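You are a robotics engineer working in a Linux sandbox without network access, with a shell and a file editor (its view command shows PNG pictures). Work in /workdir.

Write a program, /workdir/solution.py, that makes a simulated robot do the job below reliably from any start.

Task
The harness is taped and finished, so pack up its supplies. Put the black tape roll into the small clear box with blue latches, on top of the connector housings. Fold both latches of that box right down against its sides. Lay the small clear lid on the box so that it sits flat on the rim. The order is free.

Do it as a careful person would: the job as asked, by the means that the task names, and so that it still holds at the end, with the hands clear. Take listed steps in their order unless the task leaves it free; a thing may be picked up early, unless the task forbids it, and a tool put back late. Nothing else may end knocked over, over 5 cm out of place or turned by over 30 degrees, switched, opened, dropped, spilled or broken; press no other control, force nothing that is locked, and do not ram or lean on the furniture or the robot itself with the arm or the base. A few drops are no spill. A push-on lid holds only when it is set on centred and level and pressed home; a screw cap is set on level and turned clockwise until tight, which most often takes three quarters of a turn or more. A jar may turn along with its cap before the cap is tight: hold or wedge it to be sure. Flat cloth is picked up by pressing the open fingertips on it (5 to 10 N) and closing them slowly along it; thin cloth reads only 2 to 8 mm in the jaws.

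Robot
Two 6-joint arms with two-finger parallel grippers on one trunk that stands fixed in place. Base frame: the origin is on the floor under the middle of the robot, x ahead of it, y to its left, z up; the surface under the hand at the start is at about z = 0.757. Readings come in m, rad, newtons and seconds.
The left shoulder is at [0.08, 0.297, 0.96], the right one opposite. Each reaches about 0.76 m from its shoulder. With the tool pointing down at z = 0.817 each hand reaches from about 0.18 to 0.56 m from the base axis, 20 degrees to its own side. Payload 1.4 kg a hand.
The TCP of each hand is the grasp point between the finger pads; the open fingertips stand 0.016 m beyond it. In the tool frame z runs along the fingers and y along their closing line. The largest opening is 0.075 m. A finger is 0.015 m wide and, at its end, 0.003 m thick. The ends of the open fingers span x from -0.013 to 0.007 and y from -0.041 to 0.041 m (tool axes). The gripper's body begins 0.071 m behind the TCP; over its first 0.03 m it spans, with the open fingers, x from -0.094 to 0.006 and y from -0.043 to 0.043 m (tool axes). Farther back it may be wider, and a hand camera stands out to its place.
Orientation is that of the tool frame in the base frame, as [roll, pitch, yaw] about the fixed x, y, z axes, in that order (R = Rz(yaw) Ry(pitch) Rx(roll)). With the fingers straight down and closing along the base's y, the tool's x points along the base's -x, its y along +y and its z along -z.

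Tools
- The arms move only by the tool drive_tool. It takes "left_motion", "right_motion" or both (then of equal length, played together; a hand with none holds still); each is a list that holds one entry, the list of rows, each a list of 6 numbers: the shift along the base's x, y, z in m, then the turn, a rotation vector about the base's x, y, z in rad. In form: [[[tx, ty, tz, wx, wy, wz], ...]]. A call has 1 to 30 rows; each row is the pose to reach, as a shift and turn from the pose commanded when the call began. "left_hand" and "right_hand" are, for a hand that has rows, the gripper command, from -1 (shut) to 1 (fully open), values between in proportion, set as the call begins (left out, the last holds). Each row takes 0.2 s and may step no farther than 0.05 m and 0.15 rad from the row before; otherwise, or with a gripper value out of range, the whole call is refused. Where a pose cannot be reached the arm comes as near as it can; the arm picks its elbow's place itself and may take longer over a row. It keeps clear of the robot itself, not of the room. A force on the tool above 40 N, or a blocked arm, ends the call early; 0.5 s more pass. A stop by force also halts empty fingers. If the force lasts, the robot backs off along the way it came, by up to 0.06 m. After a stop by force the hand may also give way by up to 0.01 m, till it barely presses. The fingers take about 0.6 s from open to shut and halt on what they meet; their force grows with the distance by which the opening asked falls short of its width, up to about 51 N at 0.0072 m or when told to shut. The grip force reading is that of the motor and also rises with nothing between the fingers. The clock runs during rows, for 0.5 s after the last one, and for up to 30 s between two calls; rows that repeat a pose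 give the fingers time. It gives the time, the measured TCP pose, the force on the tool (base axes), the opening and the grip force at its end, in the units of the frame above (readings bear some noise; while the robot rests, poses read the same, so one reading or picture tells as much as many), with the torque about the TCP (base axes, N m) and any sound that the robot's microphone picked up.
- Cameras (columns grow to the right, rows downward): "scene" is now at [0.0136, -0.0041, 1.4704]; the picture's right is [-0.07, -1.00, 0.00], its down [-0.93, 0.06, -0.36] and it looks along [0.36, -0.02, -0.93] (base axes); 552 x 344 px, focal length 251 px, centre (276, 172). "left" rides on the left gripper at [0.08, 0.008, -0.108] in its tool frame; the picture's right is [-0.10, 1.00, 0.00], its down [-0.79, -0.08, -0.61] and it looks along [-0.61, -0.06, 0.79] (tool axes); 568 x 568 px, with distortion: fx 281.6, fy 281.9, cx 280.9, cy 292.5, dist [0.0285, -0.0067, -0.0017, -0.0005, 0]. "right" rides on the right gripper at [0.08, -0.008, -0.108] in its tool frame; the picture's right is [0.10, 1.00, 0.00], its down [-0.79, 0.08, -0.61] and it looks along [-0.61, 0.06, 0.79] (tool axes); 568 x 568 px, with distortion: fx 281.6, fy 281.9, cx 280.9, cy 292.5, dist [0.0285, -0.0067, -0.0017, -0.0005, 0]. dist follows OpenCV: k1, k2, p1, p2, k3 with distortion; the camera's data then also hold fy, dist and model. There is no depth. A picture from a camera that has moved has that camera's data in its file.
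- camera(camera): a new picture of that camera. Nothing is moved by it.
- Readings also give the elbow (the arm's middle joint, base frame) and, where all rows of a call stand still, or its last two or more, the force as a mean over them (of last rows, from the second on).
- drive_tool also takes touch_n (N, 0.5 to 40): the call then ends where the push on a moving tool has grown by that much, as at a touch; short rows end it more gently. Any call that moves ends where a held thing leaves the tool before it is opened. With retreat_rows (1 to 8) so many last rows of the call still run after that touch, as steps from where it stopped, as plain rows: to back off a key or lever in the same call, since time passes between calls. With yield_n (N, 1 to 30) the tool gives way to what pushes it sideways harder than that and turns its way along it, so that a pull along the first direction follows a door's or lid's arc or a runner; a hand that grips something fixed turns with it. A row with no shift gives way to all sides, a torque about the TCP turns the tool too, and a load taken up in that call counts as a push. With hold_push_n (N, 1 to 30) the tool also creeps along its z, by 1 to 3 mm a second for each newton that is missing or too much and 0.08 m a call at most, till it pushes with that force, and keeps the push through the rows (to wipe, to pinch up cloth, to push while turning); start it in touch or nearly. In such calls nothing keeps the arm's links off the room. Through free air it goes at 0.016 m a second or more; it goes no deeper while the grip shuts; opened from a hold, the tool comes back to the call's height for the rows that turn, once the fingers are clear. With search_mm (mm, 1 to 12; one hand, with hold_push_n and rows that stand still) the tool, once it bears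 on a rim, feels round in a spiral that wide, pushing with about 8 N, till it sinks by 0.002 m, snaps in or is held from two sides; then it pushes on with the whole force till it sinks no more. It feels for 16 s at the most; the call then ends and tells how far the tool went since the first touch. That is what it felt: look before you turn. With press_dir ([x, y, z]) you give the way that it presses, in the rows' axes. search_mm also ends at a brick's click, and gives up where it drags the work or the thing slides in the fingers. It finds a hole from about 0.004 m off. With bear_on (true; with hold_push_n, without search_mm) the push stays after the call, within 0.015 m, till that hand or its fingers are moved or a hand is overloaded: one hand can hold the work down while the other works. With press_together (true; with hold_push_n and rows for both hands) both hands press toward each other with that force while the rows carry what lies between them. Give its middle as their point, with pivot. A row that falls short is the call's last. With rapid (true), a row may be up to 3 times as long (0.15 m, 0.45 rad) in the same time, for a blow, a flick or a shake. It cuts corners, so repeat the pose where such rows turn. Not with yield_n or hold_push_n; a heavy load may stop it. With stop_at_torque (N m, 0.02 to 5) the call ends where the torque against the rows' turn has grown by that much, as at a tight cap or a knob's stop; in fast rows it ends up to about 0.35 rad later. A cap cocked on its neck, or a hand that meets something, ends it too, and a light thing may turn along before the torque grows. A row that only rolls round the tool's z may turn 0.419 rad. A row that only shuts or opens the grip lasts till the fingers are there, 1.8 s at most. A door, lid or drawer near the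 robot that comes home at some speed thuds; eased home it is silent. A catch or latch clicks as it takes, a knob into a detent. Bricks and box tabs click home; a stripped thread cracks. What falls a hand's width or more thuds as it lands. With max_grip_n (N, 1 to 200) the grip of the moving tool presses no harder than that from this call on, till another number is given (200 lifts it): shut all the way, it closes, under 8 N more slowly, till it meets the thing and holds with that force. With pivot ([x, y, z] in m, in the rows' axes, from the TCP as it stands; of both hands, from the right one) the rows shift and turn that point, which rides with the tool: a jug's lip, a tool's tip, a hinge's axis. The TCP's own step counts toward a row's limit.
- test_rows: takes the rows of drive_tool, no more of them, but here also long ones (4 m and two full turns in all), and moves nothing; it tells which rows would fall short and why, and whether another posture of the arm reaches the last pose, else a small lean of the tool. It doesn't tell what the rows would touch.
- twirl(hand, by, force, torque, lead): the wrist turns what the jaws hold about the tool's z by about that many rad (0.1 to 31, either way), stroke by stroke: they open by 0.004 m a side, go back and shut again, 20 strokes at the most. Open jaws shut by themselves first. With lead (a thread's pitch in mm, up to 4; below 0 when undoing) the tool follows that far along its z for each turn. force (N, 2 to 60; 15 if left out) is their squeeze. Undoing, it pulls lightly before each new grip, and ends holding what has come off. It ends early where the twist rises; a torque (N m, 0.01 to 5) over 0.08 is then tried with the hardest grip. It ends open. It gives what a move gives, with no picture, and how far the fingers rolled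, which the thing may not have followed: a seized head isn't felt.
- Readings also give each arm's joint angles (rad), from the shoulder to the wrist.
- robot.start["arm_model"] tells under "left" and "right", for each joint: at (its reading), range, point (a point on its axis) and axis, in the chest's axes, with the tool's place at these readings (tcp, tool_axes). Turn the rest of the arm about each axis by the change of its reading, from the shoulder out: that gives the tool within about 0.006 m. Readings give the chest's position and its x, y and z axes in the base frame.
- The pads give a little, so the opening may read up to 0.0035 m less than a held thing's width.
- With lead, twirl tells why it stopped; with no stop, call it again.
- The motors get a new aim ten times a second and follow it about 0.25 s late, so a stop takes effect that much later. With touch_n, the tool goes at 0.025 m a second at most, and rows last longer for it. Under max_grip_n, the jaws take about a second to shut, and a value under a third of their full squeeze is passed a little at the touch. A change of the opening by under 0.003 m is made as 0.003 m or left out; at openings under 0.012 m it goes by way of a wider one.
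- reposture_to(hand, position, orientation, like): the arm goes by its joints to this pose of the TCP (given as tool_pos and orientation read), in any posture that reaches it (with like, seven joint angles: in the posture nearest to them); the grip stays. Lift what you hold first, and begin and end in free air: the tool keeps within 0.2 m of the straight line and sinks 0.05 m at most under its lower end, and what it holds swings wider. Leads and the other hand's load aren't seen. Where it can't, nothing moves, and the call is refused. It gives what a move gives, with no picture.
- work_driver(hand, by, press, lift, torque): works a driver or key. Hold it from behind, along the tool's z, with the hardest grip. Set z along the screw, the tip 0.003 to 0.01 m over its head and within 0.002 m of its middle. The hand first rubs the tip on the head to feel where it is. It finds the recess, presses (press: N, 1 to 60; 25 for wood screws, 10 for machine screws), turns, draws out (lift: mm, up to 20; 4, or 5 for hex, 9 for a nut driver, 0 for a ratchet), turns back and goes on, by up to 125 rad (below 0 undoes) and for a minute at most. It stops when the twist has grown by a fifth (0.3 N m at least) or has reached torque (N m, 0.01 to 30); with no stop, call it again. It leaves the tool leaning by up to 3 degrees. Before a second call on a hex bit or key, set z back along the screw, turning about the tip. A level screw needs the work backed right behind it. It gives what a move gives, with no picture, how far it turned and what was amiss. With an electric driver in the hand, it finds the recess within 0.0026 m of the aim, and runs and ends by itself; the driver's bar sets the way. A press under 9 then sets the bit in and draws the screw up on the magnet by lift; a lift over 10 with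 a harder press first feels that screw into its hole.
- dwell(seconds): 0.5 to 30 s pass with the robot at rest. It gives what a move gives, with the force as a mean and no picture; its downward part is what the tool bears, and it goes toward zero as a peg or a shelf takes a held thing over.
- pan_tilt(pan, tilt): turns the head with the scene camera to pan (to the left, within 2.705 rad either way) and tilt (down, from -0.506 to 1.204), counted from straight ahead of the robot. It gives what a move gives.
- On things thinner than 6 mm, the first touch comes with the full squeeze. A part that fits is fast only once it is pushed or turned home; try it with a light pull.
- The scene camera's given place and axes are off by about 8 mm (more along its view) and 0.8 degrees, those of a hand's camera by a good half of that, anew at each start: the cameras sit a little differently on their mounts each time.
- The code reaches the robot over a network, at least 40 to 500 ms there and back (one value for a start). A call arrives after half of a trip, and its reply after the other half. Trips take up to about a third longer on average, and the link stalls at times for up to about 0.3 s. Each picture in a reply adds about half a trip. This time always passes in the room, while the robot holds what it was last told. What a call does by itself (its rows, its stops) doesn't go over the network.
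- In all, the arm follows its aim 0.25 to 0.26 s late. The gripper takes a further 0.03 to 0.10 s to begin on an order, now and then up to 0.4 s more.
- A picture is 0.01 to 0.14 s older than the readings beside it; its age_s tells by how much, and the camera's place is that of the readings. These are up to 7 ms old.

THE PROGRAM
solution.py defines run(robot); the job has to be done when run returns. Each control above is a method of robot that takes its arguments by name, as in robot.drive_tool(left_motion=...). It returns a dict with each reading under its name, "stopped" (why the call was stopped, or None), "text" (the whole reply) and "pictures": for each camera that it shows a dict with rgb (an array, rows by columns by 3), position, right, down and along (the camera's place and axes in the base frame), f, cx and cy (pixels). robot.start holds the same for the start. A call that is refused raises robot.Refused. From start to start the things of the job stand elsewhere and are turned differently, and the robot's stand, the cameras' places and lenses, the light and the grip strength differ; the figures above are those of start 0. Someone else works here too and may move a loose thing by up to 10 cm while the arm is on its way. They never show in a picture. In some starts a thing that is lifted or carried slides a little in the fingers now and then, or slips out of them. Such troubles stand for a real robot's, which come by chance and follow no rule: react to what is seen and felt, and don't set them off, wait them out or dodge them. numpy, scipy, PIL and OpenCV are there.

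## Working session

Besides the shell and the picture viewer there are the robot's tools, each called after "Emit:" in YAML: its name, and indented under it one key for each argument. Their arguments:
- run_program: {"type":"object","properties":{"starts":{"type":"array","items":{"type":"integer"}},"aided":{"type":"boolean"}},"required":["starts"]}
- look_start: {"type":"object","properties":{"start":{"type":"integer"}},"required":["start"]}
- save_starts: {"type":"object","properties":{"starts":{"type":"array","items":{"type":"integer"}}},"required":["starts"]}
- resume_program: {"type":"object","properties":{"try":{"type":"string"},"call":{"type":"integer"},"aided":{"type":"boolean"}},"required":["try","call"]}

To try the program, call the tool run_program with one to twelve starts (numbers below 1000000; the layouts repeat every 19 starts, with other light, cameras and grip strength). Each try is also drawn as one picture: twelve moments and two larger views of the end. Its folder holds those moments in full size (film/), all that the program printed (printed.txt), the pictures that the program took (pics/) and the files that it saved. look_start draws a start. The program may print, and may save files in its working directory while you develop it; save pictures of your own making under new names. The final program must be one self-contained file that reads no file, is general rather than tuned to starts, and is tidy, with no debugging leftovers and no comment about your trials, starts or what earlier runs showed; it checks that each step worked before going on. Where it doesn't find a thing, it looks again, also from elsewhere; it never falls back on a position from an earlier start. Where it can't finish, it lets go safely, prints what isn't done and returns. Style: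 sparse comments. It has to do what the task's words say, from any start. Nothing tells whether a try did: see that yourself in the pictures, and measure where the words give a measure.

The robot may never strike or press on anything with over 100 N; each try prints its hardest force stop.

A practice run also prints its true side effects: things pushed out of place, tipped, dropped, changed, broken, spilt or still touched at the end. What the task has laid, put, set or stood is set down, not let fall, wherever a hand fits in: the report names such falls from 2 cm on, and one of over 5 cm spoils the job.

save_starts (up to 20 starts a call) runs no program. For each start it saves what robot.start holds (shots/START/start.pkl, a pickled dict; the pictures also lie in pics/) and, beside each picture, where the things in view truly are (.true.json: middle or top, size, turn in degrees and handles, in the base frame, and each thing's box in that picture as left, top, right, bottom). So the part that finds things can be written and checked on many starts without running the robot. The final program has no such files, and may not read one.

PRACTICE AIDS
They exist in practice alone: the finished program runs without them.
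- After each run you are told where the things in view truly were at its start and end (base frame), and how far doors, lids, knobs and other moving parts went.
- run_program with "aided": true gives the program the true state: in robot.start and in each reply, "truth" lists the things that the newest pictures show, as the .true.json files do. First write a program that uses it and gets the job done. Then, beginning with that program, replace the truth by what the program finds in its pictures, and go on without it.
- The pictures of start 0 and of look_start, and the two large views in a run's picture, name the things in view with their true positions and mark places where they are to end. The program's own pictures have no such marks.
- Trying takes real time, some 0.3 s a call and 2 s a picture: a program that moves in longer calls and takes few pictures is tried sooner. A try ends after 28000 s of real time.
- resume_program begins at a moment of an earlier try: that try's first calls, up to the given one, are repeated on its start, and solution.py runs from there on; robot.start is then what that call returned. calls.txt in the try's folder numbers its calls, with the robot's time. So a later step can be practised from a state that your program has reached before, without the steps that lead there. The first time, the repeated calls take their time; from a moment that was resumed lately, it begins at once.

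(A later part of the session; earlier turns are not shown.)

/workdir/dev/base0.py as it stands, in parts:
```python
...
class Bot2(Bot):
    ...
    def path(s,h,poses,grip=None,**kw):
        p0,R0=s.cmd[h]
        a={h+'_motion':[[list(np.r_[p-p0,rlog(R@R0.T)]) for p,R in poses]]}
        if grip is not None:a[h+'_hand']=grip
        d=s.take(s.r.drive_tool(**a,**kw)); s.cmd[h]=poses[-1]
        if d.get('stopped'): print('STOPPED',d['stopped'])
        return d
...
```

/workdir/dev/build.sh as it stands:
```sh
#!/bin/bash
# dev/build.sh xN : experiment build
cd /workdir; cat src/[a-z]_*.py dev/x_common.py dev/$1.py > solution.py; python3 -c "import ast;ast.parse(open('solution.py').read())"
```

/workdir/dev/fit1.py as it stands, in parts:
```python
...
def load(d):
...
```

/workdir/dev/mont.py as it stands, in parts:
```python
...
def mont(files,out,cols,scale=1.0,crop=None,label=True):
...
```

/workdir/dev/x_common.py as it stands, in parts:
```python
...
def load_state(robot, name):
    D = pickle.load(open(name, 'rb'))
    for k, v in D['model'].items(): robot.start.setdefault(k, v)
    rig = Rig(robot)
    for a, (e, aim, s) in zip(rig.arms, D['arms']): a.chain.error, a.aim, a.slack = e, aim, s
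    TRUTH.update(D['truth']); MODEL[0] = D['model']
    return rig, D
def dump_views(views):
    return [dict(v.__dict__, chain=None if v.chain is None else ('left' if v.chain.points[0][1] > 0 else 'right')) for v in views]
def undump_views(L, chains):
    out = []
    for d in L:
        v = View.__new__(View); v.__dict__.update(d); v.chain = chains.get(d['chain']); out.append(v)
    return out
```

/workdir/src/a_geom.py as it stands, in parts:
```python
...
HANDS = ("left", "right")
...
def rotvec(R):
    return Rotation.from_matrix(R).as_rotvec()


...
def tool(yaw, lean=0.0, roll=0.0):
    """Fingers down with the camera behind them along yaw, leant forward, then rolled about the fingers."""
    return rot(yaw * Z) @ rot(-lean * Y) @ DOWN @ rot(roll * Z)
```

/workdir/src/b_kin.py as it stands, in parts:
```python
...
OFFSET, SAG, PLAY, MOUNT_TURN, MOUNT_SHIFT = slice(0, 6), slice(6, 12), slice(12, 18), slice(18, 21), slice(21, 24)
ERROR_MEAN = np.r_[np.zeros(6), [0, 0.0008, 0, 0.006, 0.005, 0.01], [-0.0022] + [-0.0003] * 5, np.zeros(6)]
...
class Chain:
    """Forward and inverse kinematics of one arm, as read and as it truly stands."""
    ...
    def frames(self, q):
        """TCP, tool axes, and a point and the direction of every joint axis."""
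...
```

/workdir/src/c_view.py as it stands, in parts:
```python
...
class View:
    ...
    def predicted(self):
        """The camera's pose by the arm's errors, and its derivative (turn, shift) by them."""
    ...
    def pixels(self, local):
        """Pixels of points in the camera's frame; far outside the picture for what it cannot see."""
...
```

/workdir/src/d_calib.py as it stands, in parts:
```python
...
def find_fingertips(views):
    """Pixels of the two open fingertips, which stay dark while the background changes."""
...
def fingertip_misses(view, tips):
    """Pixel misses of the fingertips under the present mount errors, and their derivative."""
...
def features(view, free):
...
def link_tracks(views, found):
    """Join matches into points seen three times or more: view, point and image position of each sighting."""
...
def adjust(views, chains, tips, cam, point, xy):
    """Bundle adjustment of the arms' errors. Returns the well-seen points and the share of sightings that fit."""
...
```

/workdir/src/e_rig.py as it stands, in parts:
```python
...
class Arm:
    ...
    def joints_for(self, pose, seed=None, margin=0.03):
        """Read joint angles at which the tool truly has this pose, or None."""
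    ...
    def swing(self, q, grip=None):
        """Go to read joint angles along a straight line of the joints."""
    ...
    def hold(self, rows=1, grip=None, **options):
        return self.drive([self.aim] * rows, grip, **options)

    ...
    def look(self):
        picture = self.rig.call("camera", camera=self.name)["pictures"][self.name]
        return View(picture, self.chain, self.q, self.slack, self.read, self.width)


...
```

Emit:
run_program:
  starts: [0,1,7]
  aided: true

```text
start 0: the program ran to its end; ended at 120 s after 65 calls; force stops 0; side effects: none; picture: runs/008_start0/film.png
truly, at the start (base frame, m): left latch of the small parts box middle [0.498, 0.196, 0.821], turned to 180.0 degrees (shut 0.0, open 180.0); right latch of the small parts box middle [0.424, 0.094, 0.821], turned to 180.0 degrees (shut 0.0, open 180.0); insulating tape middle [0.48, -0.212, 0.766], turned 19.0 degrees; small parts box middle [0.461, 0.145, 0.785], turned -126.0 degrees; small box lid middle [0.388, -0.03, 0.767], turned 120.0 degrees; small box rim top [0.461, 0.145, 0.812], turned -126.0 degrees; connector housing middle [0.423, 0.172, 0.766], turned 141.0 degrees; connector housing middle [0.406, 0.147, 0.766], turned 162.0 degrees; connector housing middle [0.441, 0.197, 0.766], turned -125.0 degrees; connector housing middle [0.448, 0.154, 0.766], turned -107.0 degrees; connector housing middle [0.43, 0.13, 0.766], turned -27.0 degrees; connector housing middle [0.466, 0.179, 0.766], turned 123.0 degrees; connector housing middle [0.473, 0.136, 0.766], turned -126.0 degrees; connector housing middle [0.455, 0.112, 0.766], turned -17.0 degrees; connector housing middle [0.491, 0.161, 0.766], turned 32.0 degrees; small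 black harness plug middle [0.504, 0.304, 0.76], turned 137.0 degrees
truly, at the end (base frame, m): left latch of the small parts box middle [0.498, 0.196, 0.821], turned to 180.0 degrees (shut 0.0, open 180.0); right latch of the small parts box middle [0.424, 0.094, 0.821], turned to 180.0 degrees (shut 0.0, open 180.0); insulating tape middle [0.48, -0.212, 0.766], turned 19.0 degrees; small parts box middle [0.461, 0.145, 0.785], turned -126.0 degrees; small box lid middle [0.388, -0.03, 0.767], turned 120.0 degrees; small box rim top [0.461, 0.145, 0.812], turned -126.0 degrees; small black harness plug middle [0.504, 0.304, 0.76], turned 137.0 degrees
truly, parts that move: left latch of the small parts box turns from 0 (shut) to 180 (open) degrees: 180 at the start, 180 to 180 on the way, 180 at the end; right latch of the small parts box turns from 0 (shut) to 180 (open) degrees: 180 at the start, 180 to 180 on the way, 180 at the end; tester power switch turns from -22 (shut) to 22 (open) degrees: -22 at the start, -22 to -22 on the way, -22 at the end; test button slides from 0 (shut) to 4 (open) mm: -0 at the start, -0 to -0 on the way, -0 at the end
plan 0.20189774499999996
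left [0.2346 0.2596 0.9544] [  3.5485 -17.5093  10.9164   0.2962   2.3179   2.8876]
left [0.3232 0.1064 0.9457] [-4.3502 -2.5824  7.9091  1.7897 -4.3294 -0.8573]
left [0.3762 0.0444 0.9061] [-2.7481  9.5262 -3.8321  3.6908 -3.331  -2.2866]
left [0.4319 0.1729 0.9009] [-0.696   8.4747 -4.0042 -0.9256  2.5296 -0.2174]
left [0.3383 0.2883 0.9771] [-15.7918  -7.6447   1.8685  -4.7112  -3.3078 -17.6031]
left [0.428  0.1184 0.9236] [  3.4898   4.1689 -10.0313   6.7136  -3.7131  -1.296 ]
left [0.4235 0.2191 0.9251] [ 1.752  -2.8935  1.9241 -3.5117  4.5425  1.342 ]
left [0.3437 0.1913 0.9336] [-1.1929 -0.5854 -5.8177  0.1596  2.2732 -5.0257]
left [ 0.2582 -0.0029  0.9582] [ 0.5048  2.9461  3.0049 -1.1032  1.0926 -3.909 ]
left [0.4477 0.0788 0.9244] [-0.8356 -5.3144  7.2495 -5.27    2.4094 -1.8108]
left [ 0.2698 -0.0623  0.9703] [  1.3826 -10.9847  15.6869 -10.3188  -2.9186  -3.0406]
left [0.2395 0.2015 0.9576] [ -9.0011  -3.9174  -2.6242   1.4755  -6.6847 -11.7069]
plan 0.3389373910000001
right [ 0.4379 -0.3239  0.9715] [-0.5029 -0.3834 10.263  -6.7576 -3.5577 -4.8277]
right [ 0.3935 -0.1422  0.9303] [ 4.6669  2.933  -1.2939 -3.4197  1.9688  5.8371]
right [0.3739 0.0496 0.9321] [ 2.3136 -4.7526 16.6519 -9.937  -2.1302  1.5879]
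right [ 0.3269 -0.0811  0.9327] [ 6.9906 -5.5093  9.5969 -2.8671  0.5717  5.1591]
right [ 0.2856 -0.0557  0.9024] [ 2.0089 -8.0799  5.7496 -0.254  -1.7286  1.726 ]
right [ 0.237  -0.0864  0.9364] [ 2.5533 -2.6901  6.3886 -3.51    2.951   6.4787]
right [ 0.2282 -0.2374  0.9567] [  2.6742 -16.5144   1.1304   4.7239   2.4527   2.8321]
right [ 0.3347 -0.1191  0.9206] [-1.9359  9.3507 -2.8119  0.1456  2.4154 -4.1471]
right [ 0.4081 -0.1451  0.9661] [-0.4371  4.3924 -0.0158  4.1145 -1.6044 -0.4891]
right [0.3955 0.0826 0.9026] [ 0.4136  5.1151 -0.2605  0.0024  1.6804  1.517 ]
right [ 0.4653 -0.1763  0.9178] [-0.9525  7.9087 -5.5798  3.0789  3.7335  1.2701]
right [0.3054 0.1471 0.946 ] [ 1.714   3.4893  4.8276  1.2969 -0.1305  6.4621]
right [ 0.2698 -0.1912  0.9596] [-2.3231 -8.4481  5.5919  0.2801 -0.9684 -6.416 ]
right [0.4076 0.0966 0.9245] [  2.1691 -36.6352  76.773  -39.6958   1.1572   3.5593]
right [0.499  0.0297 0.9698] [ 0.4608 -4.3749 18.9304 -6.5016  2.9095  1.7662]
calls 65 120.0

start 1: the program ran to its end; ended at 105 s after 66 calls; force stops 0; side effects: none; picture: runs/008_start1/film.png
truly, at the start (base frame, m): left latch of the small parts box middle [0.555, 0.182, 0.825], turned to 180.0 degrees (shut 0.0, open 180.0); right latch of the small parts box middle [0.436, 0.222, 0.825], turned to 180.0 degrees (shut 0.0, open 180.0); insulating tape middle [0.665, -0.026, 0.77], turned 11.0 degrees; small parts box middle [0.495, 0.202, 0.789], turned 161.0 degrees; small box lid middle [0.339, 0.052, 0.771], turned 57.0 degrees; small box rim top [0.495, 0.202, 0.816], turned 161.0 degrees; connector housing middle [0.481, 0.255, 0.77], turned 90.0 degrees; connector housing middle [0.471, 0.226, 0.77], turned -100.0 degrees; connector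 housing middle [0.462, 0.198, 0.77], turned -90.0 degrees; connector housing middle [0.452, 0.169, 0.77], turned 138.0 degrees; connector housing middle [0.51, 0.246, 0.77], turned 68.0 degrees; connector housing middle [0.5, 0.217, 0.77], turned -180.0 degrees; connector housing middle [0.491, 0.188, 0.77], turned 161.0 degrees; connector housing middle [0.481, 0.159, 0.77], turned -130.0 degrees; connector housing middle [0.539, 0.236, 0.77], turned 162.0 degrees; small black harness plug middle [0.546, 0.379, 0.764], turned 136.0 degrees
truly, at the end (base frame, m): left latch of the small parts box middle [0.555, 0.182, 0.825], turned to 180.0 degrees (shut 0.0, open 180.0); right latch of the small parts box middle [0.436, 0.222, 0.825], turned to 180.0 degrees (shut 0.0, open 180.0); insulating tape middle [0.665, -0.026, 0.77], turned 11.0 degrees; small parts box middle [0.495, 0.202, 0.789], turned 161.0 degrees; small box lid middle [0.339, 0.052, 0.771], turned 57.0 degrees; small box rim top [0.495, 0.202, 0.816], turned 161.0 degrees; connector housing middle [0.481, 0.255, 0.77], turned 90.0 degrees; connector housing middle [0.471, 0.226, 0.77], turned -100.0 degrees; connector housing middle [0.462, 0.198, 0.77], turned -90.0 degrees
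truly, parts that move: left latch of the small parts box turns from 0 (shut) to 180 (open) degrees: 180 at the start, 180 to 180 on the way, 180 at the end; right latch of the small parts box turns from 0 (shut) to 180 (open) degrees: 180 at the start, 180 to 180 on the way, 180 at the end; tester power switch turns from -22 (shut) to 22 (open) degrees: -22 at the start, -22 to -22 on the way, -22 at the end; test button slides from 0 (shut) to 4 (open) mm: -0 at the start, -0 to -0 on the way, -0 at the end
plan 0.17868583799999999
left [0.352  0.3219 0.9762] [-0.5357 -5.451   3.1208 -4.6068 -0.7252  1.4984]
left [0.2615 0.2302 0.9296] [  1.9281 -14.5831   2.9789   5.0134   7.3204  10.3091]
left [0.3917 0.1907 0.9191] [  1.8597   4.1502  11.756  -14.6343   0.5408  -0.0921]
left [0.3732 0.2707 0.9289] [-3.0678 -4.4953  1.3251  2.3669  0.0981 -1.6738]
left [0.4216 0.2102 0.9331] [-2.4781  7.6943 -8.4407  7.6924  0.5552 -1.6226]
left [0.3703 0.2303 0.934 ] [-1.1469 -2.9368 -3.6915  5.9963 -3.4023 -5.4457]
left [0.4224 0.1332 0.9051] [ 1.9182  2.3955  1.9904  1.4499 -3.5084  6.614 ]
left [0.2272 0.0296 0.9292] [  1.0318  -7.363   11.0249 -10.0936   3.1082   7.3796]
left [ 0.2269 -0.0174  0.9568] [-0.4633  5.2055  2.2703  1.9993  0.0179 -1.446 ]
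left [0.5002 0.1413 0.9233] [ -0.7761   8.5824 -16.1526  10.732    4.8419  -4.8644]
left [0.3376 0.108  0.9597] [-1.8836 -1.3964 -1.1387  4.3659 -3.4138  0.0475]
left [0.5362 0.267  0.9179] [ -1.667    7.597  -13.3347   0.5073   4.4494   1.7742]
plan 0.9748757499999999
right [ 0.5697 -0.2162  0.9734] [ 2.9148  7.1664 -9.0258  5.3791 -0.6163 -0.7573]
right [ 0.3275 -0.0816  0.9612] [-0.1687  4.6683 -5.5355  6.0741 -4.6766 -3.6594]
right [ 0.239  -0.0751  0.9653] [-3.3595 -4.7908 -3.9087  5.3878 -7.3828 -1.2218]
right [ 0.2427 -0.1323  0.97  ] [ -0.436  -13.5601   7.7806   1.1405   3.659    0.3319]
right [ 0.3576 -0.023   0.938 ] [-0.3468 -2.0241 10.0136 -7.5085 -2.2503 -3.0948]
right [ 0.4562 -0.1341  0.9751] [ 1.0994 -2.8146 12.7177 -4.7486  1.5828 -0.6886]
right [ 0.3556 -0.0231  0.9606] [ 4.4168  3.927  -0.577   1.9369 -1.0726  5.0337]
right [0.3564 0.0735 0.9498] [-0.4882  0.9666  5.109  -8.5838  3.0733  1.7554]
right [0.3655 0.1301 0.9511] [  1.0182  12.8725 -25.8967  15.0873  -2.4362  -0.521 ]
right [0.4421 0.0521 0.9474] [ -1.1808   6.8648 -11.7787   2.8609   6.6023   1.5961]
right [ 0.5186 -0.1093  0.975 ] [-0.064   9.5923  6.4174 -9.4407 -0.9661 -0.7331]
right [0.4105 0.1023 0.9338] [-3.2703 -9.6911 23.4516 -6.068  -2.2599 -0.7602]
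right [ 0.3701 -0.0587  0.9316] [-5.4765 -0.4952 -1.0578 -0.6622 -1.701  -6.2674]
right [ 0.2459 -0.0982  0.9055] [ 0.701  -5.7732  1.0644 -4.6199  1.268   4.0302]
right [0.4888 0.0056 0.9809] [ 0.1159 -0.5407  0.6985  2.7604 -1.1231  1.6536]
calls 66 104.6

start 7: the program ran to its end; ended at 113 s after 63 calls; force stops 0; side effects: none; picture: runs/008_start7/film.png
truly, at the start (base frame, m): left latch of the small parts box middle [0.632, -0.07, 0.819], turned to 180.0 degrees (shut 0.0, open 180.0); right latch of the small parts box middle [0.531, 0.005, 0.819], turned to 180.0 degrees (shut 0.0, open 180.0); insulating tape middle [0.591, -0.216, 0.764], turned 13.0 degrees; small parts box middle [0.582, -0.033, 0.783], turned 143.0 degrees; small box lid middle [0.342, -0.174, 0.765], turned 113.0 degrees; small box rim top [0.582, -0.033, 0.81], turned 143.0 degrees; connector housing middle [0.53, -0.051, 0.764], turned 120.0 degrees; grey lead terminal farther from the olive bench middle [0.516, -0.263, 0.757], turned 160.0 degrees; connector housing middle [0.554, -0.069, 0.764], turned -148.0 degrees; connector housing middle [0.548, -0.027, 0.764], turned -108.0 degrees; connector housing middle [0.579, -0.088, 0.764], turned -103.0 degrees; connector housing middle [0.572, -0.045, 0.764], turned 143.0 degrees; connector housing middle [0.566, -0.002, 0.764], turned -118.0 degrees; connector housing middle [0.597, -0.063, 0.764], turned -59.0 degrees; connector housing middle [0.591, -0.02, 0.764], turned 162.0 degrees; grey lead middle [0.611, -0.169, 0.756]
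truly, at the end (base frame, m): left latch of the small parts box middle [0.632, -0.07, 0.819], turned to 180.0 degrees (shut 0.0, open 180.0); right latch of the small parts box middle [0.531, 0.005, 0.819], turned to 180.0 degrees (shut 0.0, open 180.0); insulating tape middle [0.591, -0.216, 0.764], turned 13.0 degrees; small parts box middle [0.582, -0.033, 0.783], turned 143.0 degrees; small box lid middle [0.342, -0.174, 0.765], turned 113.0 degrees; small box rim top [0.582, -0.033, 0.81], turned 143.0 degrees
truly, parts that move: left latch of the small parts box turns from 0 (shut) to 180 (open) degrees: 180 at the start, 180 to 180 on the way, 180 at the end; right latch of the small parts box turns from 0 (shut) to 180 (open) degrees: 180 at the start, 180 to 180 on the way, 180 at the end; test button slides from 0 (shut) to 4 (open) mm: -0 at the start, -0 to -0 on the way, -0 at the end; tester power switch turns from -22 (shut) to 22 (open) degrees: -22 at the start, -22 to -22 on the way, -22 at the end
plan 0.563608804
left [0.3945 0.1103 0.9408] [2.4593 3.1367 7.3812 3.4692 1.9734 5.9467]
left [0.475  0.0349 0.933 ] [ -0.172    1.1725  10.4282 -14.0112  -5.2256   2.1224]
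left [ 0.2349 -0.0533  0.9453] [-1.3908 10.2974 -5.8856 -2.0759 -4.8169  4.2481]
left [0.5248 0.0516 0.9242] [  1.1052   4.9293 -12.3182   6.8522   5.4576   3.3818]
left [ 0.2688 -0.1374  0.9185] [ 4.6016  6.92   -7.873   6.3295  0.0968  6.1276]
left [ 0.2538 -0.0789  0.9721] [ 2.4221  2.8692 -0.3717  2.4309  1.577   4.1743]
left [0.377  0.0652 0.958 ] [ -1.9542  12.2024 -18.1049  12.3726   0.2702   0.439 ]
left [0.2903 0.1041 0.9723] [ 1.5855 -6.2969  5.9166 -4.7459  3.1034 -0.2533]
left [0.5163 0.1105 0.9366] [-5.893   3.8636 -1.615   4.637  -8.1311 -3.6213]
left [0.5105 0.0203 0.9051] [ 0.4923  2.5233 -4.6578  2.1838  0.251   0.2707]
left [0.5294 0.0596 0.9011] [-3.5778 -1.9584 15.8318 -8.037  -1.1592 -2.3988]
left [ 0.528  -0.0728  0.9043] [-3.1159  9.7878 -6.0701 -3.9632 -3.1818  0.2719]
plan 0.33560301800000003
right [ 0.2274 -0.287   0.944 ] [  0.2892 -16.4066   5.9667  -1.4324   3.3949   4.3773]
right [ 0.2659 -0.2496  0.9051] [-0.2983  1.3849  3.9416  3.0361 -4.908  -0.1527]
right [ 0.2386 -0.1752  0.9205] [ -1.6661 -10.3702  -0.9521   1.6982  -3.8897   2.2913]
right [ 0.4683 -0.091   0.9331] [ 1.3451  0.5578  3.7325 -4.6443  3.7036  3.3683]
right [ 0.5453 -0.2992  0.9135] [-2.4746 -6.9823  8.3367  1.9464  1.7865  1.7736]
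right [ 0.4377 -0.0701  0.9444] [ 6.7839  6.5672 -7.0511  5.1581 -0.5529  2.7425]
right [ 0.5551 -0.1364  0.9044] [ -1.9359 -13.4124  22.8429 -15.9962   2.9234   0.6787]
right [ 0.499  -0.2638  0.9248] [ 1.0526 -2.0387  1.2947  1.0537  2.208  -1.7817]
right [ 0.3013 -0.1202  0.9735] [ 0.4996 -3.1     2.8447 -1.7641  0.6359  5.2613]
right [ 0.535  -0.1411  0.9053] [-1.4301  2.9695 -1.9711  0.6854  1.6581  1.7915]
right [0.4362 0.0261 0.9488] [ 6.4035 -1.157   3.3678  3.1654  0.1516  3.7905]
right [ 0.5026 -0.2008  0.9703] [-1.4043 -9.5015 20.455  -9.7255  6.6049 -2.1123]
right [ 0.3903 -0.338   0.9767] [-1.6315 -5.2833  0.9662  4.2867 -2.0947 -2.2493]
right [ 0.2715 -0.2335  0.9593] [-0.4227 -4.4013 -4.5402 -2.053  -5.2989 -1.2851]
right [ 0.5682 -0.1324  0.9087] [ -0.787  -21.0872  41.3833 -17.8739  -0.4488  -3.438 ]
calls 63 112.5
```

```bash
cd /workdir && cat > dev/load.py <<'EOF'
import sys,pickle,glob,time
exec(''.join(open(f).read() for f in sorted(glob.glob('/workdir/src/[a-z]_*.py')))+open('/workdir/dev/x_common.py').read())
sys.path.insert(0,'/workdir/dev');from mont import mont
np.set_printoptions(precision=1,suppress=True,linewidth=190)
def load_run(f):
    D=pickle.load(open(f,'rb'));ch={h:Chain(D['model']['arm_model'][h],np.array(D['model']['chest position'])) for h in HANDS}
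    for h,a in zip(HANDS,D['arms']):ch[h].error=a[0].copy()
    return D,ch,undump_views(D['views'],ch)
def bgr(v): return cv2.cvtColor(v.rgb if hasattr(v,'rgb') else v,cv2.COLOR_RGB2BGR)
EOF
cat > dev/t1.py <<'EOF'
exec(open('dev/load.py').read())
ims=[]
for s in (0,1,7):
    D,ch,V=load_run(f'runs/008_start{s}/state.pkl')
    for h in HANDS:
        W=[v for v in V if v.chain is ch[h]]
        tips=find_fingertips(W);g=np.percentile([v.rgb for v in W],85,axis=0).astype(np.uint8)
        im=cv2.resize(bgr(g)[230:370,160:420],None,fx=3,fy=3,interpolation=cv2.INTER_CUBIC)
        for pl,px in tips:
            cv2.circle(im,tuple(((px-[160,230]+0.5)*3).astype(int)),2,(0,0,255),-1)
            p,R=W[0].tool_pose;n=W[0].pixels((p+R@pl-W[0].read_t)@W[0].read_R);cv2.circle(im,tuple(((n-[160,230]+0.5)*3).astype(int)),2,(0,255,0),-1)
        print(s,h,[t[1] for t in tips],W[0].width);ims.append(im)
mont(ims,'dev/a.png',2)
D,ch,V=load_run(f'runs/008_start7/state.pkl');mont([bgr(v) for v in V[:27]],'dev/b.png',7,0.42)
EOF
python3 dev/t1.py
```

```text
0 left [array([213., 278.]), array([369.8, 264.5])] 0.075
0 right [array([198.2, 260. ]), array([355.1, 275. ])] 0.075
1 left [array([191.4, 272. ]), array([351. , 258.2])] 0.0749
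1 right [array([199.8, 243. ]), array([353.8, 256. ])] 0.0749
7 left [array([206.6, 271.2]), array([359.2, 257.5])] 0.0749
7 right [array([206.4, 244.8]), array([359.2, 258.5])] 0.0749
```

View /workdir/dev/a.png

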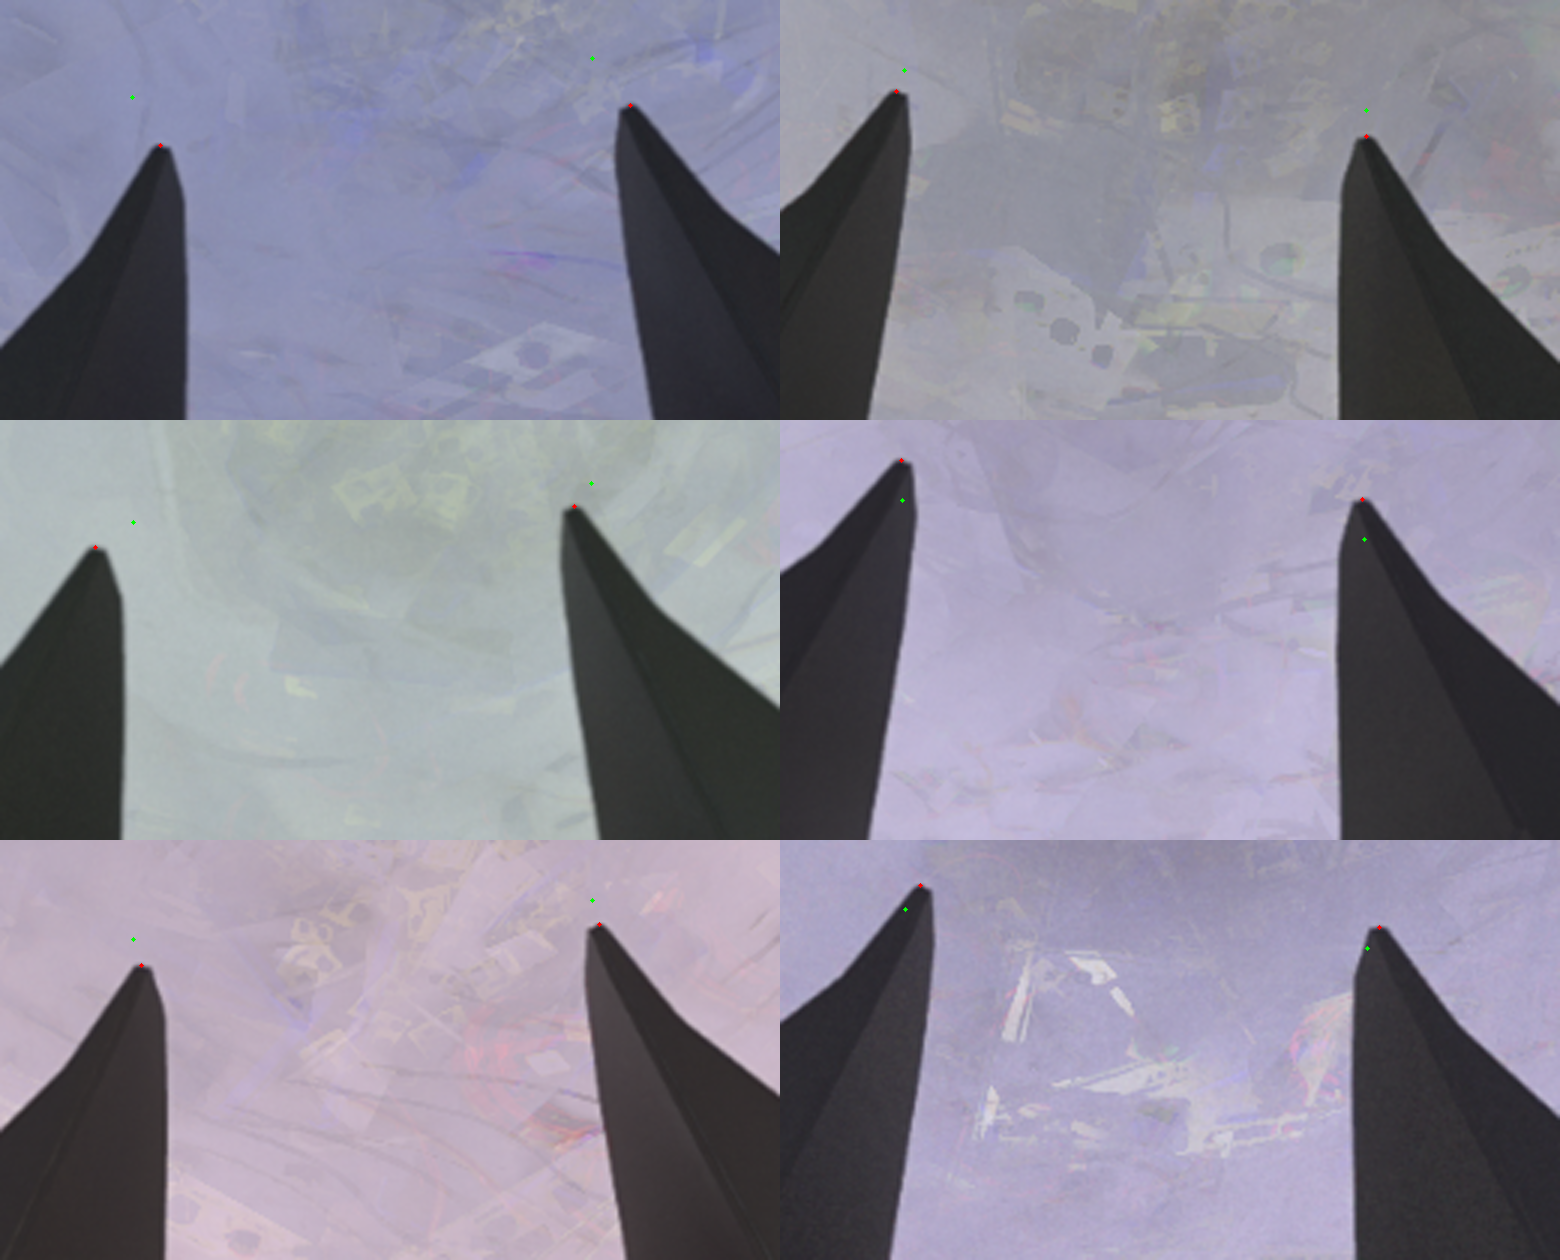

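View /workdir/dev/b.png

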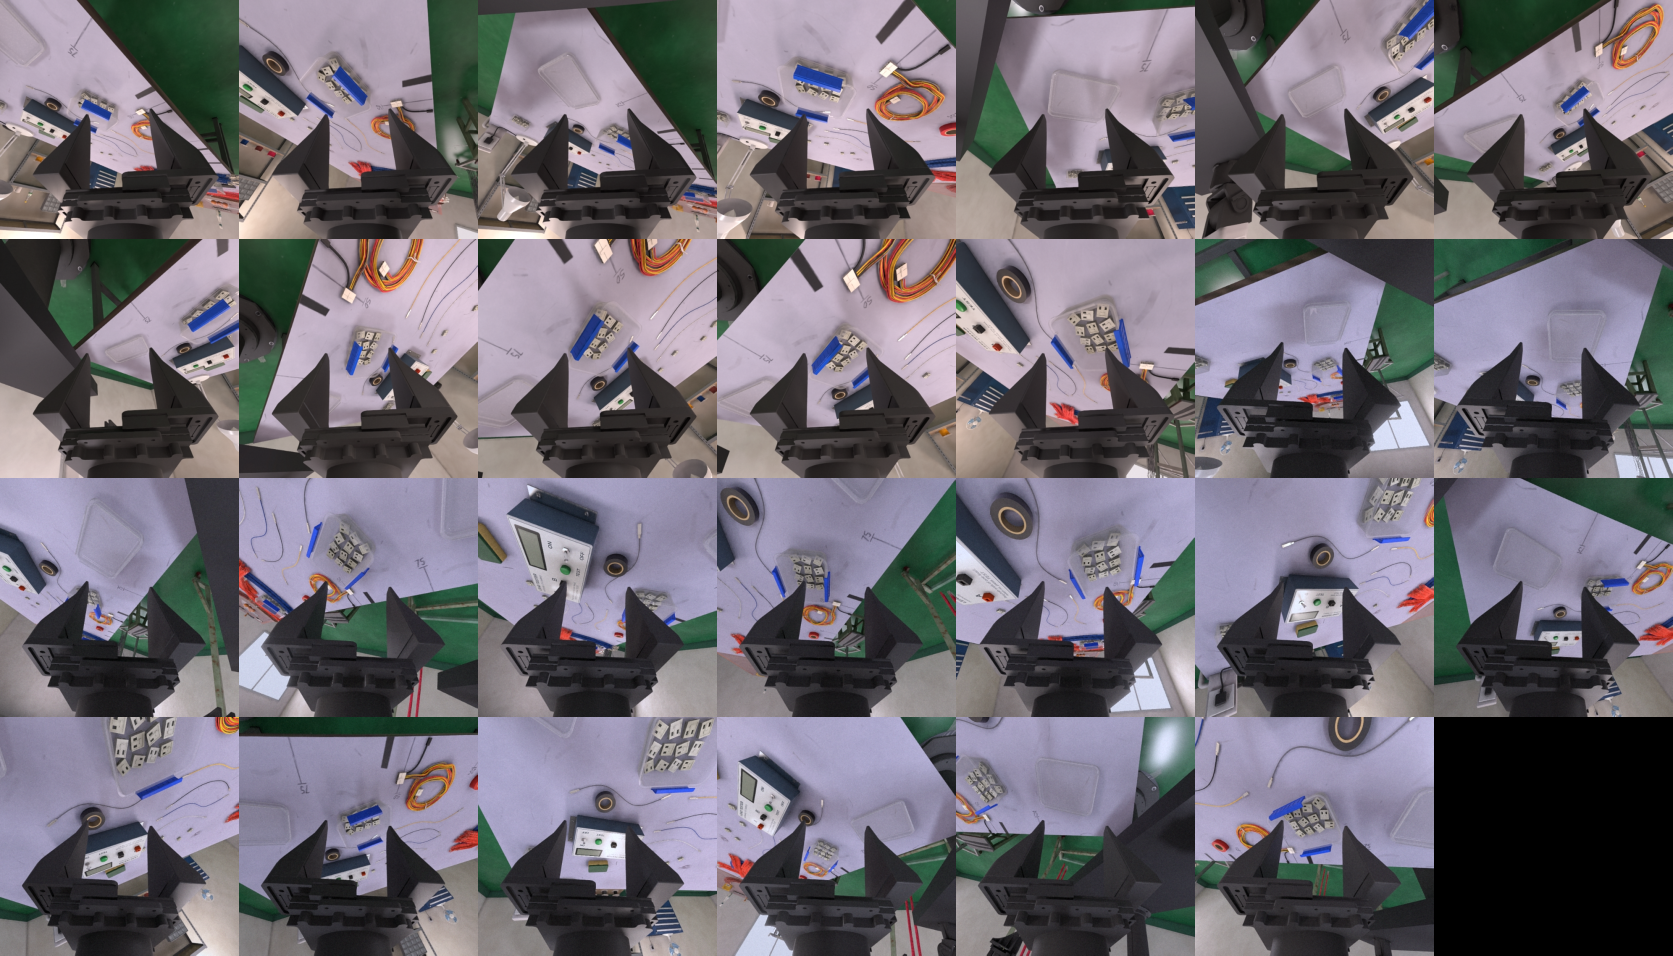

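```bash
cd /workdir && cat > dev/t2.py <<'EOF'
exec(open('dev/load.py').read())
for s in sys.argv[1:]:
    D,ch,V=load_run(f'runs/008_start{s}/state.pkl');S=V[-1];V=V[:-1]
    free={};tips=[]
    for h in HANDS:
        W=[v for v in V if v.chain is ch[h]]
        m=(np.percentile([cv2.GaussianBlur(v.rgb,(0,0),1).max(2) for v in W],85,axis=0)<105).astype(np.uint8);m[:230]=0;m[430:]=1
        free[ch[h]]=cv2.dilate(m,np.ones((13,13)))==0;tips.append(find_fingertips(W))
    t=time.time();F=[features(v,free[v.chain]) for v in V];T=link_tracks(V,F);t1=time.time()
    for use in (0,1):
        for c in ch.values():c.error=ERROR_MEAN.copy()
        for v in V:v.t,v.R=v.predicted()[:2]
        pts,sh=adjust(V,list(ch.values()),tips if use else [[],[]],*T)
        print(s,'tips',use,len(T[0]),len(pts),round(sh,3),round(t1-t,1))
        for h,tp in zip(HANDS,tips):
            v=[v for v in V if v.chain is ch[h]][0]
            print('  ',h,ch[h].error[OFFSET]*1000,ch[h].error[18:]*1000,'tip miss',fingertip_misses(v,tp)[0])
        e=np.array([np.r_[np.degrees(rotvec(v.R@v.predicted()[1].T))*10,(v.t-v.predicted()[0])*1000] for v in V]);print('   own rms',np.sqrt((e**2).mean(0)))
        P=pts[(pts[:,0]<0.75)&(pts[:,2]>0.73)&(pts[:,2]<0.80)];hh,b=np.histogram(P[:,2],np.arange(0.73,0.85,0.002));print('   ',' '.join(f'{x*1000:.0f}:{y}' for x,y in zip(b+.001,hh) if y>3),D['truth']['small parts box']['foot_top_z'])
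    D['arms']=[(ch[h].error,)+a[1:] for h,a in zip(HANDS,D['arms'])];D['views']=dump_views(V+[S]);D['pts']=pts
    pickle.dump(D,open(f'dev/cal{s}.pkl','wb'))
EOF
export OMP_NUM_THREADS=1 OPENBLAS_NUM_THREADS=1; python3 dev/t2.py 0 1 > dev/o0.txt & python3 dev/t2.py 7; wait; cat dev/o0.txt; tail -3 runs/008_start0/calls.txt
```

```text
7 tips 0 1327 267 0.919 8.2
   left [ -7.1   9.4  -5.2  38.9  30.5 -50.4] [ 6.  -3.8 -0.7  2.6 -0.3  4.3] tip miss [-1.2  2.   1.1  2.8]
   right [ 21.    1.   -1.3 -15.7  -1.9 -71.3] [-8.8  3.9  0.9 -1.4 -3.6 -1.7] tip miss [1.4 1.8 1.8 1.2]
   own rms [0.2 0.3 0.4 0.4 0.3 0.3]
    745:5 747:24 749:45 751:18 753:7 755:13 757:16 759:43 761:40 763:18 765:5 797:5 [0.755, 0.81]
7 tips 1 1327 268 0.919 8.2
   left [ -9.5  11.5  -6.7  40.5  29.9 -46.3] [ 5.5 -6.   2.4  2.7 -0.   1.9] tip miss [-0.2 -0.2  0.   0.2]
   right [ 22.1   2.4  -5.9 -12.8  -2.1 -73.2] [-8.2  3.4  0.6 -1.6 -2.8 -2.7] tip miss [ 0.3  0.3  0.1 -0.2]
   own rms [0.2 0.3 0.4 0.4 0.4 0.3]
    747:5 749:23 751:44 753:19 755:7 757:11 759:17 761:42 763:42 765:18 767:6 799:5 [0.755, 0.81]
0 tips 0 828 155 0.931 10.8
   left [20.9 -2.7 -2.  -2.6 15.6 29.3] [-8.7  1.   0.2  5.3 -5.2  5.3] tip miss [ 0.8 -4.9 -0.9 -4.2]
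   right [-22.1  -2.3   3.9  29.8 -22.7 -13.6] [-1.3 -3.7 -4.4  2.6  1.   1.2] tip miss [ 1.9 -2.  -1.5 -3.3]
   own rms [0.2 0.2 0.3 0.2 0.2 0.2]
    755:5 757:19 759:19 761:8 767:7 769:27 771:42 773:11 [0.757, 0.812]
0 tips 1 828 156 0.93 10.8
   left [18.2 -0.6 -4.8 -4.5 15.6 31.7] [-8.3 -0.7  2.4  5.9 -4.8  8.2] tip miss [-0.3 -0.3  0.1 -0. ]
   right [-23.1  -3.3   5.2  25.7 -23.5 -11.6] [-0.1 -1.3 -8.3  2.1  0.8  4.2] tip miss [ 0.3  0.3 -0.3 -0.2]
   own rms [0.2 0.3 0.3 0.3 0.2 0.2]
    753:12 755:24 757:13 759:4 765:21 767:49 769:15 [0.757, 0.812]
1 tips 0 1603 213 0.934 10.3
   left [-20.    2.7  -4.8  79.9 -48.5  26. ] [-5.4  6.2  3.   1.   3.4  3.4] tip miss [ 3.1 -4.  -1.8 -3.5]
   right [-11.6  -1.7 -17.5 108.3 -15.5 -17.6] [ 4.7  3.5  1.  -5.1  1.7 -6. ] tip miss [-2.2 -0.5 -3.7 -0.1]
   own rms [0.3 0.7 0.4 0.9 0.4 0.3]
    761:4 765:8 767:46 769:29 771:6 773:14 775:8 777:14 779:52 781:18 [0.761, 0.816]
1 tips 1 1603 214 0.935 10.3
   left [-20.   -2.9  -6.   83.2 -47.8  27.7] [-4.4  5.6  3.7  0.4  3.6  7.6] tip miss [ 0.5 -0.1 -0.4  0.1]
   right [ -9.4  -0.5 -13.8 105.  -15.7 -13.4] [ 4.6  4.5 -1.3 -5.5  0.4 -5. ] tip miss [-0.2 -0.3 -0.6  0.5]
   own rms [0.3 0.7 0.4 0.9 0.3 0.4]
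    763:8 765:41 767:34 769:6 771:12 773:10 775:13 777:51 779:20 [0.761, 0.816]
63 115.4 s drive_tool
64 118.6 s drive_tool
65 120.0 s drive_tool
```

```bash
cd /workdir && cat > dev/x2.py <<'EOF'


def run(robot):
    rig, D = load_state(robot, '/workdir/dev/cal0.pkl')
    L, Rt = rig.left, rig.right
    out = []
    def shot(tag):
        v = L.look(); out.append(dict(tag=tag, view=dump_views([v])[0], pose=Rt.pose, q=Rt.q.copy(), slack=Rt.slack.copy(), width=Rt.width))
    tgt = np.array([0.42, -0.14, 0.95])
    Rt.swing(Rt.joints_for((tgt, tool(0.4, 0.0, 0))))
    for name, p, R in (('a', [0.30, 0.03, 1.06], tool(-0.95, 1.25)), ('b', [0.42, 0.06, 0.97], tool(-1.45, 1.45))):
        q = L.joints_for((np.array(p), R)); print(name, q)
        if q is None: continue
        L.swing(q, 1)
        for roll, g in ((-1.9, 1), (-1.9, -1), (-1.0, 1), (0, 1), (0, -1), (0.6, 1), (1.3, 1), (1.3, -1), (1.9, 1)):
            q = Rt.joints_for((tgt, tool(0.4, 0.0, roll)))
            if q is None: print('no', roll); continue
            Rt.swing(q, g); Rt.hold(2); shot((name, roll, g))
    Rt.swing(Rt.joints_for((np.array([0.2, -0.5, 1.0]), tool(-0.5))))
    L.swing(L.joints_for((np.array([0.42, -0.05, 0.88]), tool(-0.8, -0.3))))
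    for g in (1, 0.5, 0, -0.5, -0.9, -1):
        L.hold(4, g); shot(('self', 0, g))
    pickle.dump(out, open('portrait.pkl', 'wb'))
EOF
dev/build.sh x2
```

```text
(no output)
```

Emit:
resume_program:
  try: "008_start0"
  call: 65
  aided: true

```text
start 0: the program crashed; ended at 213 s after 56 calls; force stops 0; side effects: none; picture: runs/009_start0/film.png
truly, at the start (base frame, m): left latch of the small parts box middle [0.498, 0.196, 0.821], turned to 180.0 degrees (shut 0.0, open 180.0); right latch of the small parts box middle [0.424, 0.094, 0.821], turned to 180.0 degrees (shut 0.0, open 180.0); insulating tape middle [0.48, -0.212, 0.766], turned 19.0 degrees; small parts box middle [0.461, 0.145, 0.785], turned -126.0 degrees; small box lid middle [0.388, -0.03, 0.767], turned 120.0 degrees; small box rim top [0.461, 0.145, 0.812], turned -126.0 degrees; connector housing middle [0.423, 0.172, 0.766], turned 141.0 degrees; connector housing middle [0.406, 0.147, 0.766], turned 162.0 degrees; connector housing middle [0.441, 0.197, 0.766], turned -125.0 degrees; connector housing middle [0.448, 0.154, 0.766], turned -107.0 degrees; connector housing middle [0.43, 0.13, 0.766], turned -27.0 degrees; connector housing middle [0.466, 0.179, 0.766], turned 123.0 degrees; connector housing middle [0.473, 0.136, 0.766], turned -126.0 degrees; connector housing middle [0.455, 0.112, 0.766], turned -17.0 degrees; connector housing middle [0.491, 0.161, 0.766], turned 32.0 degrees; small black harness plug middle [0.504, 0.304, 0.76], turned 137.0 degrees
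truly, at the end (base frame, m): left latch of the small parts box middle [0.498, 0.196, 0.821], turned to 180.0 degrees (shut 0.0, open 180.0); right latch of the small parts box middle [0.424, 0.094, 0.821], turned to 180.0 degrees (shut 0.0, open 180.0); insulating tape middle [0.48, -0.212, 0.766], turned 19.0 degrees; small parts box middle [0.461, 0.145, 0.785], turned -126.0 degrees; small box lid middle [0.388, -0.03, 0.767], turned 120.0 degrees; connector housing middle [0.406, 0.147, 0.766], turned 162.0 degrees; connector housing middle [0.473, 0.136, 0.766], turned -126.0 degrees; connector housing middle [0.448, 0.154, 0.766], turned -107.0 degrees; connector housing middle [0.423, 0.172, 0.766], turned 141.0 degrees; connector housing middle [0.466, 0.179, 0.766], turned 123.0 degrees; connector housing middle [0.441, 0.197, 0.766], turned -125.0 degrees; grey lead middle [0.61, -0.058, 0.758]; grey lead terminal farther from the olive bench middle [0.535, -0.168, 0.759], turned 171.0 degrees; coiled harness middle [0.64, 0.284, 0.763]; tester power switch middle [0.648, -0.207, 0.834], turned to -22.0 degrees (shut -22.0, open 22.0); test button middle [0.683, -0.173, 0.823], slid to -0.0 (shut 0.0, open 0.004)
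truly, parts that move: left latch of the small parts box turns from 0 (shut) to 180 (open) degrees: 180 at the start, 180 to 180 on the way, 180 at the end; right latch of the small parts box turns from 0 (shut) to 180 (open) degrees: 180 at the start, 180 to 180 on the way, 180 at the end; tester power switch turns from -22 (shut) to 22 (open) degrees: -22 at the start, -22 to -22 on the way, -22 at the end; test button slides from 0 (shut) to 4 (open) mm: -0 at the start, -0 to -0 on the way, -0 at the end
a [ 0.7564 -0.4866  2.3633  0.0154  1.3885 -0.0877]
b [ 0.2162  0.2407  2.2487 -0.5863  0.3563 -0.346 ]
no -1.9
no -1.9
Traceback (most recent call last):
  File "solution.py", line 562, in run
    L.swing(L.joints_for((np.array([0.42, -0.05, 0.88]), tool(-0.8, -0.3))))
    ~~~~~~~^^^^^^^^^^^^^^^^^^^^^^^^^^^^^^^^^^^^^^^^^^^^^^^^^^^^^^^^^^^^^^^^^
  File "solution.py", line 434, in swing
    goal = q + STICTION * np.clip((q - self.q) / 0.02, -1, 1)
                                   ~~^~~~~~~~
TypeError: unsupported operand type(s) for -: 'NoneType' and 'float'
```

```bash
cd /workdir && sed -i 's/np.array(\[0.42, -0.05, 0.88\]), tool(-0.8, -0.3)/np.array([0.44, -0.03, 0.87]), tool(-0.7, 0.05)/' dev/x2.py && dev/build.sh x2
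```

```text
(no output)
```

Emit:
resume_program:
  try: "008_start0"
  call: 65

```text
start 0: the program crashed; ended at 213 s after 56 calls; force stops 0; side effects: none; picture: runs/010_start0/film.png
truly, at the start (base frame, m): left latch of the small parts box middle [0.498, 0.196, 0.821], turned to 180.0 degrees (shut 0.0, open 180.0); right latch of the small parts box middle [0.424, 0.094, 0.821], turned to 180.0 degrees (shut 0.0, open 180.0); insulating tape middle [0.48, -0.212, 0.766], turned 19.0 degrees; small parts box middle [0.461, 0.145, 0.785], turned -126.0 degrees; small box lid middle [0.388, -0.03, 0.767], turned 120.0 degrees; small box rim top [0.461, 0.145, 0.812], turned -126.0 degrees; connector housing middle [0.423, 0.172, 0.766], turned 141.0 degrees; connector housing middle [0.406, 0.147, 0.766], turned 162.0 degrees; connector housing middle [0.441, 0.197, 0.766], turned -125.0 degrees; connector housing middle [0.448, 0.154, 0.766], turned -107.0 degrees; connector housing middle [0.43, 0.13, 0.766], turned -27.0 degrees; connector housing middle [0.466, 0.179, 0.766], turned 123.0 degrees; connector housing middle [0.473, 0.136, 0.766], turned -126.0 degrees; connector housing middle [0.455, 0.112, 0.766], turned -17.0 degrees; connector housing middle [0.491, 0.161, 0.766], turned 32.0 degrees; small black harness plug middle [0.504, 0.304, 0.76], turned 137.0 degrees
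truly, at the end (base frame, m): left latch of the small parts box middle [0.498, 0.196, 0.821], turned to 180.0 degrees (shut 0.0, open 180.0); right latch of the small parts box middle [0.424, 0.094, 0.821], turned to 180.0 degrees (shut 0.0, open 180.0); insulating tape middle [0.48, -0.212, 0.766], turned 19.0 degrees; small parts box middle [0.461, 0.145, 0.785], turned -126.0 degrees; small box lid middle [0.388, -0.03, 0.767], turned 120.0 degrees; connector housing middle [0.406, 0.147, 0.766], turned 162.0 degrees; connector housing middle [0.473, 0.136, 0.766], turned -126.0 degrees; connector housing middle [0.448, 0.154, 0.766], turned -107.0 degrees; connector housing middle [0.423, 0.172, 0.766], turned 141.0 degrees; connector housing middle [0.466, 0.179, 0.766], turned 123.0 degrees; connector housing middle [0.441, 0.197, 0.766], turned -125.0 degrees; grey lead middle [0.61, -0.058, 0.758]; grey lead terminal farther from the olive bench middle [0.535, -0.168, 0.759], turned 171.0 degrees; coiled harness middle [0.64, 0.284, 0.763]; tester power switch middle [0.648, -0.207, 0.834], turned to -22.0 degrees (shut -22.0, open 22.0); test button middle [0.683, -0.173, 0.823], slid to -0.0 (shut 0.0, open 0.004)
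truly, parts that move: left latch of the small parts box turns from 0 (shut) to 180 (open) degrees: 180 at the start, 180 to 180 on the way, 180 at the end; right latch of the small parts box turns from 0 (shut) to 180 (open) degrees: 180 at the start, 180 to 180 on the way, 180 at the end; tester power switch turns from -22 (shut) to 22 (open) degrees: -22 at the start, -22 to -22 on the way, -22 at the end; test button slides from 0 (shut) to 4 (open) mm: -0 at the start, -0 to -0 on the way, -0 at the end
a [ 0.7564 -0.4866  2.3633  0.0154  1.3885 -0.0877]
b [ 0.2162  0.2407  2.2487 -0.5863  0.3563 -0.346 ]
no -1.9
no -1.9
Traceback (most recent call last):
  File "solution.py", line 562, in run
    L.swing(L.joints_for((np.array([0.44, -0.03, 0.87]), tool(-0.7, 0.05))))
    ~~~~~~~^^^^^^^^^^^^^^^^^^^^^^^^^^^^^^^^^^^^^^^^^^^^^^^^^^^^^^^^^^^^^^^^^
  File "solution.py", line 434, in swing
    goal = q + STICTION * np.clip((q - self.q) / 0.02, -1, 1)
                                   ~~^~~~~~~~
TypeError: unsupported operand type(s) for -: 'NoneType' and 'float'
```

```bash
cd /workdir && cat > dev/t3.py <<'EOF'
exec(open('dev/load.py').read())
np.set_printoptions(precision=4)
for s in (0,7,12):
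  st=pickle.load(open(f'shots/{s}/start.pkl','rb'))
  for h in HANDS[:1 if s else 2]:
    c=Chain(st['arm_model'][h],np.array(st['chest position']))
    p,R,P,A=c.frames(np.array([0,0,np.pi/2,0,np.pi/2,0]));print(s,h,p,'\n',R.T.ravel());print(np.c_[P,A])
EOF
python3 dev/t3.py
```

```text
0 left [0.5652 0.3    1.2401] 
 [-0.     -0.0001 -1.      0.0001  1.     -0.0001  1.     -0.0001 -0.    ]
[[ 0.06    0.3     0.9191  0.      0.     -1.    ]
 [ 0.08    0.2999  0.96    0.0001  1.      0.    ]
 [ 0.08    0.3     1.224   0.0001  1.      0.    ]
 [ 0.3249  0.2999  1.284   0.0001  1.      0.    ]
 [ 0.3989  0.2999  1.3235  0.     -0.      1.    ]
 [ 0.4342  0.3     1.2841 -1.      0.0001  0.    ]]
0 right [ 0.5653 -0.2999  1.2399] 
 [ 0. -0. -1. -0.  1. -0.  1.  0.  0.]
[[ 0.06   -0.3     0.9191  0.      0.      1.    ]
 [ 0.08   -0.3     0.96   -0.      1.      0.    ]
 [ 0.08   -0.3     1.224  -0.      1.     -0.    ]
 [ 0.325  -0.3     1.284  -0.      1.     -0.    ]
 [ 0.399  -0.3     1.3235  0.0001  0.     -1.    ]
 [ 0.4343 -0.3     1.2839  1.      0.      0.    ]]
7 left [0.5653 0.3    1.24  ] 
 [-0.0001  0.     -1.      0.0001  1.      0.      1.     -0.0001 -0.0001]
[[ 0.06    0.3     0.9191  0.      0.     -1.    ]
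 [ 0.08    0.3     0.96    0.      1.      0.    ]
 [ 0.08    0.2999  1.224   0.      1.      0.    ]
 [ 0.325   0.3     1.284   0.      1.      0.    ]
 [ 0.399   0.3     1.3235  0.      0.0001  1.    ]
 [ 0.4343  0.3     1.284  -1.      0.0001  0.0001]]
12 left [0.5652 0.2998 1.2399] 
 [-0.     -0.     -1.      0.0001  1.     -0.      1.     -0.0001 -0.    ]
[[ 0.0599  0.2999  0.9189  0.      0.     -1.    ]
 [ 0.0798  0.2999  0.9598  0.0001  1.      0.    ]
 [ 0.0799  0.2999  1.2238  0.0001  1.      0.    ]
 [ 0.3249  0.2999  1.2838  0.0001  1.      0.    ]
 [ 0.3989  0.2999  1.3234  0.     -0.      1.    ]
 [ 0.4342  0.2999  1.2839 -1.      0.0001 -0.    ]]
```

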